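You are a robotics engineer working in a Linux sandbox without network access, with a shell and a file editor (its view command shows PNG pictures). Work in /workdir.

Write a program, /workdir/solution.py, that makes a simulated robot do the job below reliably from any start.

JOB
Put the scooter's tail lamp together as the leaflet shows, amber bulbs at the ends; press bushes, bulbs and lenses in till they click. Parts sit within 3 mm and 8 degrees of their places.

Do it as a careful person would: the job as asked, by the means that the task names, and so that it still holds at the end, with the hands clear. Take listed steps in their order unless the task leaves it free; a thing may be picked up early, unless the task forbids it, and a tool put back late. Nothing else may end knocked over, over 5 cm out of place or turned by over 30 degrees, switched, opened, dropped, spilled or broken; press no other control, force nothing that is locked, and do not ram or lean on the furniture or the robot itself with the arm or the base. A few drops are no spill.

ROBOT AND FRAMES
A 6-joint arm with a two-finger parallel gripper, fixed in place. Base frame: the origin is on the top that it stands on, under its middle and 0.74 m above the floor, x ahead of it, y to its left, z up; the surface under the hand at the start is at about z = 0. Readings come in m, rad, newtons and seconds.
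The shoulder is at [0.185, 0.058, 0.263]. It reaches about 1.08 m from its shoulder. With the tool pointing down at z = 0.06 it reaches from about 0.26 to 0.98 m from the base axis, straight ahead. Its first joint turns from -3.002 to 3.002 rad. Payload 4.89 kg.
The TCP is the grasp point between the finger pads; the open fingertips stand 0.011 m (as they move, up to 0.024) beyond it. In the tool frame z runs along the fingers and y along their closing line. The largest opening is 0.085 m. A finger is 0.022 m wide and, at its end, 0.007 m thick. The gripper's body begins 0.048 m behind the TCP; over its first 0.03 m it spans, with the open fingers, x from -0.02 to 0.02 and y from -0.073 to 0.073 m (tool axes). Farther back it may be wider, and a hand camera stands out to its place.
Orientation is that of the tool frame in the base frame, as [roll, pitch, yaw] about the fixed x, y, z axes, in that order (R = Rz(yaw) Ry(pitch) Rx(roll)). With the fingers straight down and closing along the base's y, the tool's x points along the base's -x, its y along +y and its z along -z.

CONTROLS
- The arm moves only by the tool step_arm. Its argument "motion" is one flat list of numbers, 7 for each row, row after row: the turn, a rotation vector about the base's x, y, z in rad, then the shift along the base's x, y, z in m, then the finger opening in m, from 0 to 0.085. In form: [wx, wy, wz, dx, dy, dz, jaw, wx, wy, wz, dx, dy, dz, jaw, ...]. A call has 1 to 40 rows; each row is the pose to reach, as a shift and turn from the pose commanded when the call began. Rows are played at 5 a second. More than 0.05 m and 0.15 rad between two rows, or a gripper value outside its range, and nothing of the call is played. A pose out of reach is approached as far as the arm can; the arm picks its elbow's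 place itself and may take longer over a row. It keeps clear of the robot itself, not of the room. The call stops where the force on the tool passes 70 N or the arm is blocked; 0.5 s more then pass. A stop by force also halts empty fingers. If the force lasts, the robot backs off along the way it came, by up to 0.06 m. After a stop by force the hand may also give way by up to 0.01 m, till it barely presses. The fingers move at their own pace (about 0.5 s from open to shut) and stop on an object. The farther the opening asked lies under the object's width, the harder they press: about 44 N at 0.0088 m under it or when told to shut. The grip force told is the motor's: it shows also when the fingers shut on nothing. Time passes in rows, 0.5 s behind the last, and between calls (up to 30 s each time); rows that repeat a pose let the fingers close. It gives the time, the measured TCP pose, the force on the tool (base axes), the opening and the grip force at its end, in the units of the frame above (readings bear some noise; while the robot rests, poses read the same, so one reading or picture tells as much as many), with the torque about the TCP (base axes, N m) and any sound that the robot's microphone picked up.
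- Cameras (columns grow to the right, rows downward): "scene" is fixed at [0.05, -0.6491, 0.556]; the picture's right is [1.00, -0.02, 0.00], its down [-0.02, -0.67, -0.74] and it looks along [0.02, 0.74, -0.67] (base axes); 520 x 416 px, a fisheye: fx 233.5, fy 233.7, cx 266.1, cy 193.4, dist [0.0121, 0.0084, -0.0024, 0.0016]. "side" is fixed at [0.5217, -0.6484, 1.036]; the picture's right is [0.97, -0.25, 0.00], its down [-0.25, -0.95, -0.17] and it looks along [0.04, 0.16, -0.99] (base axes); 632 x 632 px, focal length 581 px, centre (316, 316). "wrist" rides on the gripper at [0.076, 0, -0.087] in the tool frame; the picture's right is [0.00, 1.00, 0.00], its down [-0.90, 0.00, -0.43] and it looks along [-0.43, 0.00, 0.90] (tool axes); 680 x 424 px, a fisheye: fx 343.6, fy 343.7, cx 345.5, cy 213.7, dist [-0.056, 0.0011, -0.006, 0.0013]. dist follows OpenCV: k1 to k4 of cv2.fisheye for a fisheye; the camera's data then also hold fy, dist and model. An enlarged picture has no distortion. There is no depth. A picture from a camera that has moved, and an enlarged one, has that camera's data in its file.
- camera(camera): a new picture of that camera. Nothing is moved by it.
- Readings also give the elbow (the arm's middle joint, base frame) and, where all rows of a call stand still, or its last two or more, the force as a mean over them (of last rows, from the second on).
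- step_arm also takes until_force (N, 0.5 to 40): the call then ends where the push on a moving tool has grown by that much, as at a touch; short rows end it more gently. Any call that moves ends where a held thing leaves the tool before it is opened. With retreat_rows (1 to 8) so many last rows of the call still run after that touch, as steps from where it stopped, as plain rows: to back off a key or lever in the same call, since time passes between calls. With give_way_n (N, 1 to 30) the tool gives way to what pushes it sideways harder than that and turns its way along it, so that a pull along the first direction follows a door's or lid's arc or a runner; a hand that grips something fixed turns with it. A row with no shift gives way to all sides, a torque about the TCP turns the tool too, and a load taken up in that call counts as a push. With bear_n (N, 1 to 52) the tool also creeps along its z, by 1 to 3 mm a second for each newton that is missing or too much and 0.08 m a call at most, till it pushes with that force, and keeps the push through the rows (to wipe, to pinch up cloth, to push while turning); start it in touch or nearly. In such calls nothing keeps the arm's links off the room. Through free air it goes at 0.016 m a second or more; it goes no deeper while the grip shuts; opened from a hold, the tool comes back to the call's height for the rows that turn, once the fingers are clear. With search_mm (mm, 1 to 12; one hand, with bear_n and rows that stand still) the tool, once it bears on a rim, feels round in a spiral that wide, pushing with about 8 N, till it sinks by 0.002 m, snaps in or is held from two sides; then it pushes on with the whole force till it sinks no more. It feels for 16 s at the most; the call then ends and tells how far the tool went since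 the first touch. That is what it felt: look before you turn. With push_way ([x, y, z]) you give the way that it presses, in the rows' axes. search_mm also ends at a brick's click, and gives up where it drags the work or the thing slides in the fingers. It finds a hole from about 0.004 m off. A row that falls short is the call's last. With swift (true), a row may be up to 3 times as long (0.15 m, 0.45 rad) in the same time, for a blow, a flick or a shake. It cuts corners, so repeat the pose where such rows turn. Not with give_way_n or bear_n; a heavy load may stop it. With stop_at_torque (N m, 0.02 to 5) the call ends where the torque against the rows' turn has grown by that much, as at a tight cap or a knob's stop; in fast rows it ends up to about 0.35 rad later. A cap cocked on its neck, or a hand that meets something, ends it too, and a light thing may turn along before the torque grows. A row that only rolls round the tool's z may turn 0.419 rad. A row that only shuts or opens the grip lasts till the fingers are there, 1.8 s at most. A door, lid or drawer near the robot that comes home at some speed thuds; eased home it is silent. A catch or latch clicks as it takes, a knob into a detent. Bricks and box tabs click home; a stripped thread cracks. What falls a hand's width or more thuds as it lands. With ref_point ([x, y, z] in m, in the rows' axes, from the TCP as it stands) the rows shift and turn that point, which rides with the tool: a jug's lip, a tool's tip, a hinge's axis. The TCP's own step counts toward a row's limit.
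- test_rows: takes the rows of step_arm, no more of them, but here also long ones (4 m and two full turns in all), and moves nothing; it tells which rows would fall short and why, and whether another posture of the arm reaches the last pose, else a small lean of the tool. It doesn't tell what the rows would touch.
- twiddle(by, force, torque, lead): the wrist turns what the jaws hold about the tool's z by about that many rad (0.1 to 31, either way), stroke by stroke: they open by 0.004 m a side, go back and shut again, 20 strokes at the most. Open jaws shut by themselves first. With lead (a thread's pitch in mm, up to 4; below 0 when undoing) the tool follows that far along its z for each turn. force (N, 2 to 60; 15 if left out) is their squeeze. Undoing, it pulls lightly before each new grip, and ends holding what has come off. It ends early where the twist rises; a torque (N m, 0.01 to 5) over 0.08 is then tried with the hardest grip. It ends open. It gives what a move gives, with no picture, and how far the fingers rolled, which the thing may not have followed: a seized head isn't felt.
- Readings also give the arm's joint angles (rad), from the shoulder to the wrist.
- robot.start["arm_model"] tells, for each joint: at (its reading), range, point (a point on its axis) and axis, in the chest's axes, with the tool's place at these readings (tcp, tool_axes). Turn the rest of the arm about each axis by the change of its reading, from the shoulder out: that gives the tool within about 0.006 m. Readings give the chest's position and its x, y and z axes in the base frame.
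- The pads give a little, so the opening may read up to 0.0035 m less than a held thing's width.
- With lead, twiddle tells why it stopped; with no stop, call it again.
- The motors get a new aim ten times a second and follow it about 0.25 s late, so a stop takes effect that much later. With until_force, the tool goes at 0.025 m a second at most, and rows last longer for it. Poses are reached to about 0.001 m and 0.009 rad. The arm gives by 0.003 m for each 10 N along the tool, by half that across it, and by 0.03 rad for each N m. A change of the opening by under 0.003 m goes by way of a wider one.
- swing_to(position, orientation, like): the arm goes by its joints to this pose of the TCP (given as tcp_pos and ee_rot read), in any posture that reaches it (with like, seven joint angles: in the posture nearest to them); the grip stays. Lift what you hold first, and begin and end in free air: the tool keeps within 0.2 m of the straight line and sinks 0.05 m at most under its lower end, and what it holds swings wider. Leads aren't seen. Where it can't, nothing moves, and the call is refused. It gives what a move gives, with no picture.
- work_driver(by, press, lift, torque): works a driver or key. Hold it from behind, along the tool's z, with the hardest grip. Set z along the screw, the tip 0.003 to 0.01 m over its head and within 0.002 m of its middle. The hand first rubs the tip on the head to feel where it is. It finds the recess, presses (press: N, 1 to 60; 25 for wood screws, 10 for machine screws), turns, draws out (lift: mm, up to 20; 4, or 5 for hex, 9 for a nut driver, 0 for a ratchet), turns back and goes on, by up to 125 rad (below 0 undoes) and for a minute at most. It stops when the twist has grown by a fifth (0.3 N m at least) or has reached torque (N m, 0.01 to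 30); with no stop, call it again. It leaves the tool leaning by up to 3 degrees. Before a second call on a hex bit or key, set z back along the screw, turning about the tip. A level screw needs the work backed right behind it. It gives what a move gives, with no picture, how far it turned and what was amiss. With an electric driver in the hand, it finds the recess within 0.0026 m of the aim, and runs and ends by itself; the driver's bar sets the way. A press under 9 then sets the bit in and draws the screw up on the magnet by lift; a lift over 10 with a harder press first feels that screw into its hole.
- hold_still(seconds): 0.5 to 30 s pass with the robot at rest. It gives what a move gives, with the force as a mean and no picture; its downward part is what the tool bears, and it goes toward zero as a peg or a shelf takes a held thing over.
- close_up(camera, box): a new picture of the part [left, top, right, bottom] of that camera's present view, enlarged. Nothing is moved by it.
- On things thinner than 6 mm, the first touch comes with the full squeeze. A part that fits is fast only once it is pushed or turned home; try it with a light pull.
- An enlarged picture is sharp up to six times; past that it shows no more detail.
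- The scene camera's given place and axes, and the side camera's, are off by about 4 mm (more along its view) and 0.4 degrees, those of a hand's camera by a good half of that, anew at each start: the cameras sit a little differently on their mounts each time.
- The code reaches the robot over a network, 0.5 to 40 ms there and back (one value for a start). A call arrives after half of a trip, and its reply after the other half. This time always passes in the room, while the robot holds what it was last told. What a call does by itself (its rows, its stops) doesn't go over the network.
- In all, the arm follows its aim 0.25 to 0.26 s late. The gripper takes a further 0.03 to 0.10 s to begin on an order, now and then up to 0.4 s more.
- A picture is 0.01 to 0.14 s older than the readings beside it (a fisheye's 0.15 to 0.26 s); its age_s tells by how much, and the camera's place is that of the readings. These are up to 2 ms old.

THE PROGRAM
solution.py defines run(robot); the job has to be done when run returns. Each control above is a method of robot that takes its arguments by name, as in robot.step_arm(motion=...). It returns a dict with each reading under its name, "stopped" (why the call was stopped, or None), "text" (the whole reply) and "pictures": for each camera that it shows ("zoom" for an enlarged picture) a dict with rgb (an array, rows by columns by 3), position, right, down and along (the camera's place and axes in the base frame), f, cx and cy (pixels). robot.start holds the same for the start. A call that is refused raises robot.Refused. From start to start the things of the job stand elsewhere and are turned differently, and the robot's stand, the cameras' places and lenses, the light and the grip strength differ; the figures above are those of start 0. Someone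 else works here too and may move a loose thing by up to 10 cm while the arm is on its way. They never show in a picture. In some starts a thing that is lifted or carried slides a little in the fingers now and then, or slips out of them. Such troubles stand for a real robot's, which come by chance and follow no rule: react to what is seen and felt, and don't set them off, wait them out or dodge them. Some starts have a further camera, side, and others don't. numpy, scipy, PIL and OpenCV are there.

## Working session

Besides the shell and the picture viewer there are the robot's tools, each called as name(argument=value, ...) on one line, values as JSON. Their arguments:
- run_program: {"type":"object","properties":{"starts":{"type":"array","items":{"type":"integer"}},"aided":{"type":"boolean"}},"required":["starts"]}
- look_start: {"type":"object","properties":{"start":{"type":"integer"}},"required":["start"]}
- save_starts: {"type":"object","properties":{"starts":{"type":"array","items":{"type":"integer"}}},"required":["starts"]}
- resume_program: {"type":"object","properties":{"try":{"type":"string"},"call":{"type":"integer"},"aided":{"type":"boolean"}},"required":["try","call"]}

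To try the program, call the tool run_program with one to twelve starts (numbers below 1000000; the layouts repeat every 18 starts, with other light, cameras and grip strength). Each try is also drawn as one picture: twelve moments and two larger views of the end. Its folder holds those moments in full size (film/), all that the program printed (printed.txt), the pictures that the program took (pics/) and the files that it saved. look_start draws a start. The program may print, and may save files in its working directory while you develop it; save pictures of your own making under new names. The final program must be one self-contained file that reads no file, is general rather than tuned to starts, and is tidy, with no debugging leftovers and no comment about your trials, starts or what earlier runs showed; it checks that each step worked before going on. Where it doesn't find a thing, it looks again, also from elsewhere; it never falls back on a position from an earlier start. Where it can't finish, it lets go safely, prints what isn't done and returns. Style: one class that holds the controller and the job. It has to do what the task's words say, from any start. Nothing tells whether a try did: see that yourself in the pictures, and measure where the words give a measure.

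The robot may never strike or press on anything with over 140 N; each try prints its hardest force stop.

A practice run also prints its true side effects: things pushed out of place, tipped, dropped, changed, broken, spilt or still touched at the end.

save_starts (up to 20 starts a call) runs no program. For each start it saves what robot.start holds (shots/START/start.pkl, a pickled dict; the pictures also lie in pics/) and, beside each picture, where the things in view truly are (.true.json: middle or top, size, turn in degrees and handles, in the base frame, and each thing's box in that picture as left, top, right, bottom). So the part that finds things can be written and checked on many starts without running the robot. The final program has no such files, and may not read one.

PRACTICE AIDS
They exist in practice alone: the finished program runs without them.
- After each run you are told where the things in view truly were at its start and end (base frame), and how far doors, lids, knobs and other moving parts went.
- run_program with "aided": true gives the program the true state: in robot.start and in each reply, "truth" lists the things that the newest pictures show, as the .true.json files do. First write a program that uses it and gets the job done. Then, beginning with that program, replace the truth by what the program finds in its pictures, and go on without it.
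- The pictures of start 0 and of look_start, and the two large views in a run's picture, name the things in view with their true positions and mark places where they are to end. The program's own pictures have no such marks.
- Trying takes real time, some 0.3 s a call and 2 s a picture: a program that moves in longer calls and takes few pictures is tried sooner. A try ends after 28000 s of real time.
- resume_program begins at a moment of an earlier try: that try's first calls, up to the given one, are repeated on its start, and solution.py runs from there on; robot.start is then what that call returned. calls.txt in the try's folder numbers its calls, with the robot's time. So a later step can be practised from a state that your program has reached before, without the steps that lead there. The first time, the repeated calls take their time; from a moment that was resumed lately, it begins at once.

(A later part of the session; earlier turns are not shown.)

View /workdir/tmp/a.png

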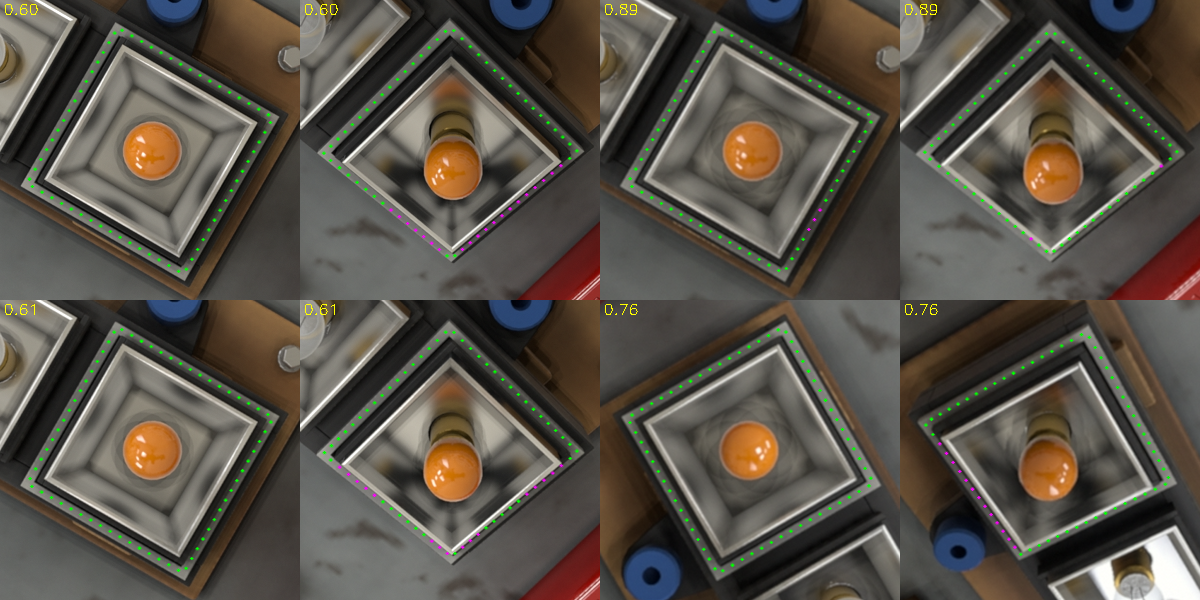

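```bash
cd /workdir; wc -l src/*.py; cat src/00_head.py src/10_geometry.py src/15_kinds.py src/20_camera.py
```

```text
   22 src/00_head.py
  104 src/10_geometry.py
  146 src/15_kinds.py
   68 src/20_camera.py
   96 src/30_lamp.py
  229 src/40_parts.py
   85 src/50_bench.py
  775 src/60_job.py
 1525 total
"""Puts a scooter's tail lamp together: bushes, reflectors, bulbs, seals and lenses, in the leaflet's order.

All looking is done with the wrist camera. Once the lamp is found, everything is reckoned in the lamp's
frame: the origin is on the bench under its middle, x runs along it and y points to its lugs.
Lengths are in metres, angles in radians, forces in newtons.
"""
import itertools
from contextlib import suppress
from types import SimpleNamespace as Record

import cv2
import numpy as np
from scipy.optimize import least_squares
from scipy.spatial.transform import Rotation

# The housing, in the lamp's frame.
SOCKETS, SOCKET_TOP, SOCKET_BORE, SOCKET_WIDTH = (-0.081, -0.02, 0.02, 0.081), 0.034, 0.0092, 0.0147
LUGS, LUG_Y, LUG_TOP = (-0.062, 0.062), 0.047, 0.023
COLLAR_TOP = 0.04
WIDEST = 0.085


# ---------------------------------------------------------------- geometry

UP = np.array([0.0, 0.0, 1.0])
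DOWNWARD = np.diag([-1.0, 1.0, -1.0])


def wrap(angle, period=2 * np.pi):
    return (angle + period / 2) % period - period / 2


def unit(vector):
    return vector / (np.linalg.norm(vector, axis=-1, keepdims=True) + 1e-12)


def about_z(angle):
    c, s = np.cos(angle), np.sin(angle)
    return np.array([[c, -s, 0.0], [s, c, 0.0], [0.0, 0.0, 1.0]])


def about_y(angle):
    c, s = np.cos(angle), np.sin(angle)
    return np.array([[c, 0.0, s], [0.0, 1.0, 0.0], [-s, 0.0, c]])


def turn(rotvec):
    return Rotation.from_rotvec(rotvec).as_matrix()


def turn_between(first, second):
    return Rotation.from_matrix(second @ first.T).as_rotvec()


def tool_axes(poses):
    """A pose is x, y, z, heading, lean and roll. The camera faces the heading; a lean tips the fingers that way too."""
    matrices = Rotation.from_euler("ZYX", np.reshape(poses, (-1, 6))[:, 3:] * [1, -1, 1]).as_matrix() @ DOWNWARD
    return matrices.reshape(*np.shape(poses)[:-1], 3, 3)


def pose_of(position, axes):
    x, y, z = (axes @ DOWNWARD).T
    return np.r_[position, np.arctan2(x[1], x[0]), np.arcsin(x[2].clip(-1, 1)), np.arctan2(y[2], z[2])]


def in_tool_frames(poses, points):
    """Where points that ride with the tool are at each of several poses."""
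    return points @ tool_axes(poses).transpose(0, 2, 1) + poses[:, None, :3]


def raised(poses, height):
    return poses + np.array([0, 0, height, 0, 0, 0])


def steps(start, end, length, angle=0.135):
    """Poses along a straight move, the start left out."""
    way = end - start
    count = int(np.ceil(max(np.linalg.norm(way[:3]) / length, np.linalg.norm(way[3:]) / angle, 1)))
    return start + way * np.arange(1, count + 1)[:, None] / count


def steps_through(bends, length, angle):
    return np.vstack([steps(start, end, length, angle) for start, end in zip(bends, bends[1:])])


def ranked(options, costs, usable):
    return options[usable][np.argsort(costs[usable])]


def ring(radius, z, count=32):
    angles = np.arange(count) * 2 * np.pi / count
    return np.stack([radius * np.cos(angles), radius * np.sin(angles), np.full(count, z)], -1)


def corners(length, width, z):
    return np.array([[x * length / 2, y * width / 2, z] for x, y in ((1, 1), (-1, 1), (-1, -1), (1, -1))])


def along_edges(points):
    """The points of a loop, with more put between them."""
    return np.concatenate([points + (np.roll(points, 1, 0) - points) * share for share in (0, 0.25, 0.5, 0.75)])


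def fingertip(opening):
    """How far the fingertips stand beyond the TCP; they swing on parallel links."""
    return np.sqrt(0.0575 ** 2 - (opening / 2 - 0.0057) ** 2) - 0.033


def finger_points(opening):
    """Points on the outside of the finger at +y, in the tool frame."""
    sections = ((0.0, 0.011, 0.0075), (0.008, 0.011, 0.0075), (0.016, 0.011, 0.009), (0.026, 0.011, 0.012),
                (0.036, 0.0135, 0.016), (0.045, 0.0195, 0.031), (0.057, 0.0195, 0.033))
    return np.array([[x * half, opening / 2 + y * thick, fingertip(opening) - back]
                     for back, half, thick in sections for x in (-1, -0.33, 0.33, 1) for y in (0, 1)])


def hand_balls(opening):
    """The fingers and the rest of the hand as balls (x, y, z, radius) in the tool frame."""
    balls = [(x, side * y, z, 0) for x, y, z in finger_points(opening) for side in (-1, 1)]
    balls += [(0, 0, z, 0.045) for z in np.arange(-0.095, -0.2, -0.025)] + [(0, 0, -0.242, 0.066)]
    balls += [(x, y, z, 0.012) for x in (-0.008, 0.008) for y in (-0.063, 0.063) for z in (-0.055, -0.072, -0.088)]
    balls += [(-0.054, y, z, 0.008) for y in (-0.017, 0, 0.017) for z in (-0.082, -0.1, -0.12)]
    balls += [(x, y, z, 0.009) for y in (-0.011, 0.011) for x, z in ((0.075, -0.084), (0.095, -0.094), (0.086, -0.115))]
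    return np.array(balls)


# ---------------------------------------------------------------- the parts
# A part is a kind with a position (the middle of its foot) and axes. A kind's pieces are convex clouds of
# points as the camera sees them; with a `line` (a half width) it shows as a bright rim instead of a patch.

def lathe(*profile):
    return np.concatenate([ring(radius, z, 24) for radius, z in profile])


def bush():
    head = lathe((0.009, 0.0086), (0.009, 0.0172), (0.0085, 0.0177))
    return Record(name="blue bush", family="bush", look="blue", size=(0.017, 0.017, 0.018), line=None,
                  pieces=[head, lathe((0.0049, 0), (0.0049, 0.0086))], seats=[(x, LUG_Y, 0.015) for x in LUGS])


def reflector(name, length, places):
    return Record(name=name, family="reflector", look="pale", size=(length, 0.047, 0.024), line=0.0008,
                  pieces=[corners(length - 0.0013, 0.0457, 0.024)], seats=[(x, 0, 0.02) for x in places])


def bulb(name, look, radius, places):
    profile = ((0.6, 0.0125), (0.89, 0.018), (0.99, 0.0215), (1, 0.024), (0.96, 0.0275), (0.78, 0.031), (0.36, 0.0335))
    glass = lathe(*[(radius * share, z) for share, z in profile])
    return Record(name=name, family="bulb", look=look, size=(0.017, 0.017, 0.033), line=None,
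                  pieces=[glass, lathe((0.0045, 0), (0.0045, 0.012))], seats=[(x, 0, 0.0235) for x in places])


def seal(name, length, places):
    return Record(name=name, family="seal", look="pale", size=(length, 0.059, 0.003), line=0.0015,
                  pieces=[corners(length - 0.0028, 0.0562, 0.0033)], seats=[(x, 0, 0.034) for x in places])


def lens(name, look, length, places):
    sections = [corners(length - inset - a, 0.058 - inset - b, z) for a, b in ((0, 0.003), (0.003, 0))
                for inset, z in ((0.0006, 0), (0.0006, 0.0242), (0.0028, 0.027))]
    return Record(name=name, family="lens", look=look, size=(length, 0.058, 0.027), line=None,
                  pieces=[np.concatenate(sections)], seats=[(x, 0, 0.037) for x in places])


ENDS = (SOCKETS[0], SOCKETS[-1])
KINDS = [bush(),
         reflector("square reflector", 0.047, ENDS), reflector("long reflector", 0.083, [0]),
         bulb("amber bulb", "amber", 0.0085, ENDS), bulb("clear bulb", "pale", 0.0087, SOCKETS[1:3]),
         seal("square seal", 0.059, ENDS), seal("long seal", 0.095, [0]),
         lens("amber lens", "amber", 0.058, ENDS), lens("red lens", "red", 0.094, [0])]


# For each family: the height on the part that the pads take, how far the tips reach past that, how far the fingers
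# are told to close under its width, the heights of its foot while it is looked at over its seat and on first
# touching that, the push, and whether it clicks.
HANDLING = {family: Record(**dict(zip(("height", "depth", "squeeze", "hover", "rim", "push", "clicks"), values)))
            for family, values in {"bush": (0.013, 0.0033, 0.008, 0.035, LUG_TOP, 10, True),
                                   "reflector": (0.022, 0.003, 0.005, 0.056, SOCKET_TOP, 8, False),
                                   "bulb": (0.023, 0.005, 0.005, 0.056, SOCKET_TOP, 8, True),
                                   "seal": (0.0015, 0.0045, 0.004, 0.07, COLLAR_TOP, 6, False),
                                   "lens": (0.016, 0.006, 0.008, 0.07, COLLAR_TOP, 12, True)}.items()}

# How far from upright a round part lies once it has fallen over.
LYING = {"bush": (np.pi / 2, 1.08), "bulb": (1.39, 1.55)}
LEANS = [0] + [sign * lean for lean in (0.2, 0.35, 0.5, 0.62, 0.7, 0.785, 0.9) for sign in (1, -1)]


def is_round(kind):
    return kind.family in ("bush", "bulb")


def is_upright(part):
    return part.axes[2, 2] > 0.97


def placed(part, points):
    return points @ part.axes.T + part.position


def middle_of(part):
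    return placed(part, UP * part.kind.size[2] / 2)


def moved(part, change):
    """The part shifted by change[:3] and turned about its middle by change[3:]."""
    spin, middle = turn(change[3:]), middle_of(part)
    return Record(**{**vars(part), "position": middle + change[:3] + spin @ (part.position - middle), "axes": spin @ part.axes})


def body_of(part):
    """Points that enclose a part."""
    length, width, height = part.kind.size
    if is_round(part.kind):
        return placed(part, np.concatenate(part.kind.pieces).clip(None, height))
    return placed(part, np.concatenate([corners(length, width, 0), corners(length, width, height)]))


def is_on_bench(part):
    return body_of(part)[:, 2].min() < 0.003


def is_over_lamp(point):
    return abs(point[0]) < 0.113 and abs(point[1]) < 0.031


def is_home(part, ideal):
    askew = turn_between(ideal.axes, part.axes)
    askew[2] = 0 if is_round(part.kind) else wrap(askew[2], np.pi / 2 if part.kind.size[0] == part.kind.size[1] else np.pi)
    return np.linalg.norm(middle_of(part) - middle_of(ideal)) < 0.0021 and np.linalg.norm(askew) < 0.045


def seen_from(pose, part):
    """A part's place in the tool frame."""
    axes = tool_axes(pose)
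    return Record(kind=part.kind, position=(part.position - pose[:3]) @ axes, axes=axes.T @ part.axes)


def carried_at(pose, held):
    """Where a part that is given in the tool frame is with the tool at a pose."""
    axes = tool_axes(pose)
    return Record(kind=held.kind, position=pose[:3] + axes @ held.position, axes=axes @ held.axes)


def squared_up(held):
    """The same part in the tool frame, with its y along the fingers' closing line as far as its symmetry allows."""
    z = held.axes[:, 2]
    ways = [np.array([0, 1, 0]) - z[1] * z] if is_round(held.kind) else [*held.axes.T[:2], *-held.axes.T[:2]]
    y = unit(max(ways, key=lambda way: way[1]))
    return Record(kind=held.kind, position=held.position, axes=np.stack([np.cross(y, z), y, z], -1))


def pose_holding(held, position, heading, tilt=0.0):
    """The tool's pose that has a held part's foot at a position, tilted toward the heading."""
    axes = about_z(heading) @ about_y(tilt) @ held.axes.T
    return pose_of(position - axes @ held.position, axes)


def resting_pose(held):
    """The cost of setting a held part down, and the tool's pose for doing so at the origin. The part is stood
    upright if the hand allows; else a round one is laid on its side, or tipped far enough to fall there."""
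    lying = LYING.get(held.kind.family, ())[:1]
    balls = hand_balls(held.kind.size[1])
    options = []
    for tilt in [0] + [sign * (angle + more) for angle in lying for more in (0, 0.3) for sign in (1, -1)]:
        pose = pose_holding(held, np.zeros(3), 0.0, tilt)
        pose[2] -= body_of(carried_at(pose, held))[:, 2].min()
        drop = max(0.0008 - (in_tool_frames(pose[None], balls[:, :3])[0, :, 2] - balls[:, 3]).min(), 0)
        if drop <= (0.006 if tilt or held.kind.family == "seal" else 0.0005) and abs(wrap(pose[3])) < 1 and abs(pose[4]) < 1:
            options.append((3 * abs(tilt) + 500 * drop + abs(pose[4]), raised(pose, drop)))
    return min(options, key=lambda option: option[0], default=(np.inf, None))


# ---------------------------------------------------------------- pictures
# A view is a picture with its camera: position, axes (rows right, down, along), f and centre.

def project(view, points):
    local = (points - view.position) @ view.axes.T
    if view.dist is None:
        scale = 1 / np.maximum(local[..., 2], 1e-3)
    else:
        radius = np.hypot(local[..., 0], local[..., 1]) + 1e-12
        angle = np.arctan2(radius, local[..., 2])
        bent = np.minimum(angle, 1.3) ** 2
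        scale = angle * np.polyval([*view.dist[::-1], 1.0], bent) / radius
    return local[..., :2] * scale[..., None] * view.f + view.centre


def remounted(view, error):
    """The view with its camera shifted and turned, both along the camera's own axes."""
    return Record(**{**vars(view), "position": view.position + error[:3] @ view.axes,
                     "axes": turn(error[3:6]).T @ view.axes})


def sample(image, pixels, outside=None):
    """Bilinear values of an image at an array of pixel positions."""
    grid = (pixels - 0.5).astype(np.float32).reshape(-1, pixels.shape[-2], 2)
    border = cv2.BORDER_REPLICATE if outside is None else cv2.BORDER_CONSTANT
    values = cv2.remap(image, grid, None, cv2.INTER_LINEAR, borderMode=border, borderValue=outside or 0)
    return values.reshape(*pixels.shape[:-1], *image.shape[2:])


def plane(low, high, cell, z):
    """Middles of the cells of a level grid, as rows (y) by columns (x) by 3."""
    x, y = np.meshgrid(*(np.arange(a + cell / 2, b, cell) for a, b in zip(low, high)))
    return np.stack([x, y, np.full_like(x, z)], -1)


def blur(image, sigma):
    return cv2.GaussianBlur(image, (0, 0), sigma)


def disc(radius):
    return cv2.getStructuringElement(cv2.MORPH_ELLIPSE, (2 * int(radius) + 1,) * 2)


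def peaks(score, spacing, least):
    """Rows and columns of the local maxima above `least`, best first."""
    rows, columns = np.nonzero((score >= cv2.dilate(score, np.ones((spacing, spacing), np.uint8))) & (score > least))
    order = np.argsort(-score[rows, columns])
    return rows[order], columns[order]


def find_edges(image, pixels, normals, reach, ridge=None):
    """Near each pixel, the spot along its normal where the image falls most steeply (or, given a
    ridge's half width in pixels, where a bright line lies). Gives the spots and their contrasts."""
    flank, half = 10, round(4 * (ridge or 0))
    if ridge:
        kernel = np.r_[np.full(flank, -0.5 / flank), np.full(2 * half + 1, 1 / (2 * half + 1)), np.full(flank, -0.5 / flank)]
    else:
        kernel = np.r_[np.ones(flank), 0, -np.ones(flank)] / flank
    count = int(4 * reach) + 1 + half + flank
    offsets = np.arange(-count, count + 1) / 4
    contrast = cv2.filter2D(sample(image, pixels[:, None] + offsets[:, None] * normals[:, None]), -1, kernel[None])
    is_peak = contrast >= cv2.dilate(contrast, np.ones((1, 3), np.uint8))
    rated = np.where(is_peak & (abs(offsets) <= reach), contrast * np.exp(-0.5 * (offsets / reach) ** 2), 0)
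    best, rows = rated.argmax(1), np.arange(len(pixels))
    found = rated[rows, best] > 0
    return pixels + (offsets[best] * found)[:, None] * normals, contrast[rows, best] * found
```

```bash
cd /workdir; cat src/30_lamp.py src/40_parts.py
```

```text
# ---------------------------------------------------------------- finding the lamp

def brassiness(view):
    return (view.rgb[..., 0] + view.rgb[..., 1]) / 2 - view.rgb[..., 2]


def socket_rings(view, low, high, cell):
    """Places in the plane of the sockets' rims where a brass ring stands out from black, with their scores."""
    grid = plane(low, high, cell, SOCKET_TOP)
    pixels = project(view, grid)
    brass = sample(brassiness(view) / (view.rgb.mean(-1) + 60), pixels, outside=0.0)
    size = int(0.014 / cell)
    radius = np.hypot(*np.mgrid[-size:size + 1, -size:size + 1]) * cell
    rim = (abs(radius - 0.006) < 0.0013).astype(np.float32)
    around = (abs(radius - 0.0115) < 0.002).astype(np.float32)
    bore = (radius < 0.003).astype(np.float32)
    score = cv2.filter2D(brass, -1, rim / rim.sum() - 0.75 * around / around.sum() - 0.25 * bore / bore.sum())
    rows, columns = peaks(score, int(0.02 / cell) | 1, 0.08)
    return grid[rows, columns][:80], score[rows, columns][:80]


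def lamp_candidates(view, low, high, cell):
    """Rows of four rings spaced like the sockets in a black housing, as (score, middle, yaw), best first."""
    rings, scores = socket_rings(view, low, high, cell)
    light = view.rgb.mean(-1)
    floor = np.array([[x, y, SOCKET_TOP] for x in (-0.097, -0.065, -0.035, 0, 0.035, 0.065, 0.097) for y in (-0.016, 0.016)])
    found = []
    for i, j in itertools.combinations(range(len(rings)), 2):
        span = rings[j] - rings[i]
        if abs(np.linalg.norm(span) - 2 * SOCKETS[-1]) > 14 * cell:
            continue
        middle, yaw = (rings[i] + rings[j]) / 2, np.arctan2(span[1], span[0])
        misses = np.array([np.linalg.norm(rings - middle - x * unit(span), axis=1) for x in SOCKETS])
        darkness = np.median(sample(light, project(view, floor @ about_z(yaw).T + middle * [1, 1, 0])))
        if misses.min(1).max() < 9 * cell and darkness < 0.75 * np.median(light[light > 15]):
            found.append((scores[misses.argmin(1)].min(), middle * [1, 1, 0], yaw))
    return sorted(found, key=lambda candidate: -candidate[0])


def facing_lugs(view, middle, yaw):
    """Of the two ways along the lamp, the one that has the black lugs on its left."""
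    spots = np.concatenate([ring(0.008, LUG_TOP, 12) + [x, LUG_Y, 0] for x in LUGS])

    def brightness(angle):
        return sample(view.rgb[..., 0].copy(), project(view, spots @ about_z(angle).T + middle)).mean()

    return min((yaw, wrap(yaw + np.pi)), key=brightness)


def calibrate(views, middle, yaw):
    """Fits the lamp's place and the camera's mounting error to the sockets' rims in several views.
    Gives the middle, the yaw, the error and the remaining misfit in pixels."""
    centres = np.array([[x, 0, SOCKET_TOP] for x in SOCKETS])
    spread = np.array([0.003] * 3 + [0.005] * 3 + [1, 1, 0.002, 1])
    state = np.r_[np.zeros(6), middle, yaw]
    prior = state.copy()

    def pixels(view, x, points):
        return project(remounted(view, x), points @ about_z(x[9]).T + x[6:9])

    def solve(misfits):
        return least_squares(lambda x: np.r_[misfits(x), 0.3 * (x - prior) / spread], state,
                             x_scale=0.001, loss="soft_l1", f_scale=0.5).x

    seen = []
    for view in views:
        rings, _ = socket_rings(view, middle[:2] - 0.11, middle[:2] + 0.11, 0.0005)
        for centre in centres:
            misses = np.linalg.norm(rings - about_z(yaw) @ centre - middle, axis=1)
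            if len(rings) and misses.min() < 0.012:
                seen.append((view, centre, project(view, rings[misses.argmin()])))
    if len(seen) < 10:
        return middle, yaw, np.zeros(6), np.inf
    state = solve(lambda x: np.concatenate([pixels(view, x, centre) - pixel for view, centre, pixel in seen]))

    rims = [(centre + ring(radius, 0), way * ring(1, 0)) for centre in centres
            for radius, way in ((SOCKET_BORE / 2, -1), (SOCKET_WIDTH / 2, 1))]
    points, outward = (np.concatenate(column) for column in zip(*rims))
    images = [np.log(blur(view.rgb[..., :2].mean(-1), 0.7) + 30) for view in views]
    for reach in (3.0, 2.0, 2.0):
        edges = []
        for view, image in zip(views, images):
            at = pixels(view, state, points)
            along = unit(pixels(view, state, points + 1e-4 * np.cross(outward, UP)) - at)
            normals = along[:, ::-1] * [1, -1]
            normals *= np.sign(((pixels(view, state, points + 1e-4 * outward) - at) * normals).sum(1))[:, None]
            spots, contrast = find_edges(image, at, normals, reach)
            edges.append((view, spots, normals * np.clip(contrast / 0.25, 0, 1)[:, None]))

        def misfits(x):
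            return np.concatenate([((pixels(view, x, points) - spots) * normals).sum(1) for view, spots, normals in edges])

        state = solve(misfits)
    return state[6:9], state[9], state[:6], np.median(abs(misfits(state)))


# ---------------------------------------------------------------- finding parts

# For each look: the contrast of a fair edge, the least by which a part stands out, and its least tone.
LOOKS = {"blue": (0.15, 0.2, 0.4), "amber": (0.12, 0.15, 0.9), "red": (0.15, 0.2, 0.55), "pale": (0.06, 0.04, -0.15)}
ON_BENCH = (0.01, 0.01, 1e-5, 1e-4, 1e-4, 0.3)


def bench_tint(view, middle):
    """The commonest colour around the lamp."""
    colours = sample(blur(view.rgb, 1), project(view, plane(middle[:2] - 0.25, middle[:2] + 0.25, 0.004, 0)), 0.0)
    colours = colours[colours.mean(-1) > 45] + 8
    warmth = np.log(colours[:, 0] / colours[:, 2])
    counts, bounds = np.histogram(warmth, np.arange(-1, 1, 0.02))
    return np.median(colours[abs(warmth - bounds[np.convolve(counts, [1, 2, 1], "same").argmax()] - 0.01) < 0.03], 0)


def with_tones(view, tint):
    """The view with an image for each look, the bench near zero in them, and the mask of what the hand leaves in sight."""
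    balanced = (blur(view.rgb, 0.7) + 8) / tint
    grey = balanced.mean(-1)
    red, green, blue = cv2.split(balanced / grey[..., None])
    warm, light = red - blue, np.log(grey)
    like_bench = (abs(warm) < 0.05) & (light > -0.8)
    light -= np.median(light[like_bench]) if like_bench.any() else 0
    tones = {"warm": warm, "light": light, "pale": np.maximum(light - 0.5 * abs(warm), -0.5), "blue": -warm,
             "amber": np.minimum(2.1 * (red - green), 2.6 * (green - blue)), "red": red - 2 * green + blue}
    sight = np.zeros(warm.shape, np.uint8)
    sight[4:-4, 4:-4] = 1
    finger = finger_points(view.opening)
    knuckle = np.concatenate([finger[-24:], corners(0.04, 0.024, -0.055) + [0, 0.063, 0]])
    for piece in (finger[:32], finger[:32] * [1, -1, 1], knuckle, knuckle * [1, -1, 1], corners(0.06, 0.15, -0.05)):
        pixels = project(view, piece @ view.tool.T + view.tcp)
        cv2.fillConvexPoly(sight, cv2.convexHull(np.int32(pixels)), 0)
    return Record(**{**vars(view), "tones": tones, "sight": cv2.erode(sight, disc(4)).astype(np.float32)})


def outline(view, part, count=64):
    """Points of a part's model that show as edges in a view, and their outward normals in the picture."""
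    pieces = part.kind.pieces
    pixels = [project(view, placed(part, piece)).astype(np.float32) for piece in pieces]
    hulls = [cv2.convexHull(cloud, returnPoints=False)[:, 0] for cloud in pixels]
    points, normals = [], []
    for piece, cloud, hull in list(zip(pieces, pixels, hulls))[:1 if part.kind.family == "bulb" else None]:
        loop = np.append(hull, hull[0])
        sides = np.diff(cloud[loop], axis=0)
        lengths = np.r_[0, np.cumsum(np.linalg.norm(sides, axis=1))]
        steps = (np.arange(count) + 0.5) / count * lengths[-1]
        along = np.stack([np.interp(steps, lengths, column) for column in piece[loop].T], -1)
        bare = np.ones(count, bool)
        for other, other_hull in zip(pixels, hulls):
            if other is not cloud:
                bare &= [cv2.pointPolygonTest(other[other_hull], tuple(pixel), True) < -1
                         for pixel in project(view, placed(part, along))]
        points.append(along[bare])
        normals.append(unit(sides[np.searchsorted(lengths, steps) - 1][bare]) @ [[0, -1], [1, 0]])
        count //= 2
    return np.concatenate(points), np.concatenate(normals)


def match_edges(view, part, reach):
    """The part's outline in sight, each point with its normal, the nearest edge and how distinct that is (0 to 1)."""
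    points, normals = outline(view, part)
    pixels = project(view, placed(part, points))
    shown = sample(view.sight, pixels[None], 0.0)[0] > 0.5
    scale = view.f[0] / max((middle_of(part) - view.position) @ view.axes[2], 0.03)
    if shown.sum() < 8:
        return Record(view=view, points=points[:0], normals=normals[:0], spots=pixels[:0], weights=np.zeros(0), scale=scale, share=0.0)
    spots, contrast = find_edges(view.tones[part.kind.look], pixels[shown], normals[shown], max(reach * scale, 1.5),
                                 part.kind.line and part.kind.line * scale)
    weights = np.clip(contrast / LOOKS[part.kind.look][0] - 0.5, 0, 1)
    return Record(view=view, points=points[shown], normals=normals[shown], spots=spots, weights=weights, scale=scale, share=shown.mean())


def edge_gaps(match, part):
    """How far each edge lies from the model, in millimetres."""
    return ((project(match.view, placed(part, match.points)) - match.spots) * match.normals).sum(1) / match.scale * 1000


def fit_part(guess, views, spread, frame=np.eye(3), reaches=(0.004, 0.003, 0.0015, 0.001)):
    """Moves a part's model onto the edges in the views. `spread` tells how far it may be off: three shifts and three
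    turns, along the axes of `frame`. Of several views, each may be a little off on its own as well.
    The result has a score: the share of its outline that is borne out."""
    count = 6 + 2 * len(views) * (len(views) > 1)
    bases = np.zeros((len(views), 6, count))
    bases[..., :6] = np.kron(np.eye(2), frame) * spread
    for i, view in enumerate(views if count > 6 else []):
        bases[i, :3, 6 + 2 * i:8 + 2 * i] = 0.0005 * view.axes[:2].T

    def matched(x, reach):
        return [match_edges(view, moved(guess, basis @ x), reach) for view, basis in zip(views, bases)]

    def gaps(x):
        return [edge_gaps(match, moved(guess, basis @ x)) for match, basis in zip(matches, bases)]

    change = np.zeros(count)
    for reach in reaches:
        matches = matched(change, reach)
        weights, now = np.concatenate([match.weights for match in matches]), np.concatenate(gaps(change))
        slopes = np.stack([(np.concatenate(gaps(change + 0.01 * step)) - now) / 0.01 for step in np.eye(count)], -1)
        step = np.zeros(count)
        for _ in range(5):
            trust = weights / (1 + ((now + slopes @ step) / (250 * reach)) ** 2)
            step = -np.linalg.solve(slopes.T * trust @ slopes + np.eye(count), slopes.T * trust @ now + change)
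        change = change + step
    matches = matched(change, 0.001)
    part = moved(guess, bases[0, :, :6] @ change[:6])
    part.scores = [(match.weights * np.exp(-(gap / (0.5 + 700 / match.scale)) ** 2)).sum() / max(len(gap), 1)
                   for match, gap in zip(matches, gaps(change))]
    part.score, part.share = min(part.scores) - 0.02 * (change[6:] ** 2).sum(), min(match.share for match in matches)
    return part


def from_above(view, tone, grid):
    """A tone of the view at the cells of a level grid, with zero where they are out of sight."""
    pixels = project(view, grid)
    return sample(view.tones[tone], pixels, 0.0) * (sample(view.sight, pixels, 0.0) > 0.5)


def round_spots(image, least):
    """Cells of a millimetre image with a patch about as wide as a bush or a bulb, as (row, column, yaw)."""
    image = blur(image, 1.5)
    score = blur(cv2.erode(image, disc(4)) - cv2.morphologyEx(image, cv2.MORPH_OPEN, np.ones((25, 25), np.uint8)), 2)
    return [(row, column, 0.0) for row, column in zip(*peaks(score, 15, least))][:8]


def oblong_spots(image, kind, least):
    """Cells of a millimetre image where an oblong part's patch or rim shows, as (row, column, yaw)."""
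    length, width = (int(1000 * size) for size in kind.size[:2])
    if kind.line:
        length, width = (round(2000 * half) for half in kind.pieces[0][0, :2])
    best, yaws = np.full(image.shape, -1, np.float32), np.zeros(image.shape, np.float32)
    side = int(np.hypot(*image.shape))
    for degrees in range(0, 90 if length == width else 180, 5):
        warp = cv2.getRotationMatrix2D((image.shape[1] / 2, image.shape[0] / 2), degrees, 1)
        warp[:, 2] += (side - np.array(image.shape[::-1])) / 2
        turned = cv2.warpAffine(image, warp, (side, side))
        if kind.line:
            sides = []
            for axis, span, apart in ((0, length, width), (1, width, length)):
                lines = cv2.blur(turned, (span - 14, 2) if axis == 0 else (2, span - 14))
                lines -= (np.roll(lines, 3, axis) + np.roll(lines, -3, axis)) / 2
                sides += [np.roll(lines, apart // 2, axis), np.roll(lines, -apart // 2, axis)]
            score = np.minimum.reduce(sides)
        else:
            score = 2 * cv2.blur(turned, (length, width)) - 1.6 * cv2.blur(turned, (length + 24, width + 24))
        score = cv2.warpAffine(score, warp, image.shape[::-1], flags=cv2.WARP_INVERSE_MAP | cv2.INTER_LINEAR)
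        yaws[score > best] = np.radians(degrees)
        best = np.maximum(best, score)
    return [(row, column, yaws[row, column]) for row, column in zip(*peaks(best, 31, least))][:4]


def postures(kind, yaw):
    """The ways a part may rest on the bench or in its holder, as (axes, height of its lowest point); upright comes first."""
    ways = [(about_z(yaw), 0.009 if kind.family == "seal" else 0.0)]
    ways += {"bush": [(about_y(np.pi), 0.0)], "bulb": [(np.eye(3), 0.007)], "seal": [(about_z(yaw), 0.0)],
             "lens": [(about_z(yaw + more), 0.0) for more in (0.3, -0.3, 0.6, -0.6)]}.get(kind.family, [])
    return ways + [(about_z(angle) @ about_y(tilt), 0.0) for tilt in LYING.get(kind.family, ()) for angle in np.arange(8) * np.pi / 4]


def guess_at(kind, view, point, axes, height):
    """A part whose bulk lies on the ray from the camera through a point, its lowest point at a given height."""
    bulk = axes @ kind.pieces[0].mean(0)
    level = height + bulk[2] - body_of(Record(kind=kind, position=np.zeros(3), axes=axes))[:, 2].min()
    on_ray = view.position + (point - view.position) * (level - view.position[2]) / (point[2] - view.position[2])
    return Record(kind=kind, position=on_ray - bulk, axes=axes)


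def has_colour(view, part):
    """Whether the inside of a patch-like part has its kind's colour."""
    piece = part.kind.pieces[0]
    pixels = project(view, placed(part, (piece + piece.mean(0)) / 2))[None]
    tones = {name: np.percentile(sample(tone, pixels), 70) for name, tone in view.tones.items()}
    if part.kind.look == "pale":
        return bool(part.kind.line) or (abs(tones["warm"]) < 0.3 and tones["pale"] > LOOKS["pale"][2])
    return tones[part.kind.look] > LOOKS[part.kind.look][2]


def spot_parts(view, kind, around, radius, lift=0.0):
    """For each spot within about `radius` of a place where a view may show a part of a kind, the postures that
    fit there, best first. The parts are taken to rest `lift` over the bench."""
    height = kind.pieces[0][:, 2].mean() + lift + (0.006 if kind.family == "seal" else 0)
    grid = plane(around[:2] - radius - kind.size[0] * 0.7, around[:2] + radius + kind.size[0] * 0.7, 0.001, height)
    image, (_, least, tone) = from_above(view, kind.look, grid), LOOKS[kind.look]
    if kind.look != "pale":
        image = np.clip(image - tone + 0.3, 0, 0.7)
    found = []
    for row, column, yaw in round_spots(image, least) if is_round(kind) else oblong_spots(image, kind, least):
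        fits = []
        for axes, level in postures(kind, yaw):
            fits.append(fit_part(guess_at(kind, view, grid[row, column], axes, level + lift), [view], ON_BENCH))
            if (fits[0].score < 0.25 and is_round(kind)) or not has_colour(view, fits[0]):
                break
        fits = [part for part in fits if part.score > 0.45 and part.share > 0.6 and has_colour(view, part)]
        found += [sorted(fits, key=merit, reverse=True)] if fits else []
    return found


def merit(part):
    return part.score + 0.05 * is_upright(part)


def locate(kind, views, around, radius, is_taken):
    """The pose of a part near a place that two views agree on, or None."""
    least = 0.8 if kind.line else 0.7 if is_round(kind) else 0.6
    for lift in (0.0, 0.012, 0.024, 0.036, 0.05):
        guesses = [part for view in views for fits in spot_parts(view, kind, around, radius, lift) for part in fits[:5]]
        for tilt in (0.02, 0.3):
            fits = [(fit_part(guess, views, (0.005, 0.005, 0.005, tilt, tilt, 0.2)), middle_of(guess)[2]) for guess in guesses]
            fits = [(merit(part) - 20 * abs(middle_of(part)[2] - height), part) for part, height in fits
                    if part.score > least and body_of(part)[:, 2].min() > -0.003 and not is_taken(part)]
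            if fits:
                part = max(fits, key=lambda fit: fit[0])[1]
                lowest = body_of(part)[:, 2].min()
                if lowest > (0.0025 if is_upright(part) else 0.005):
                    return part
                return fit_part(moved(part, np.r_[0, 0, -lowest, 0, 0, 0]), views, ON_BENCH)
    return None


def along_rest(view, seal):
    """The seal with its x along the wooden rest under it, so that its sides at +y and -y overhang."""
    def wood_under_sides(part):
        strips = np.array([[x, y, 0] for x in (-0.012, 0, 0.012) for y in (-0.0235, 0.0235)])
        return sample(view.tones["warm"], project(view, placed(part, strips))[None]).mean()

    ways = [seal, moved(seal, [0, 0, 0, 0, 0, np.pi / 2])]
    return min(ways, key=wood_under_sides) if seal.kind.size[0] == seal.kind.size[1] else seal
```

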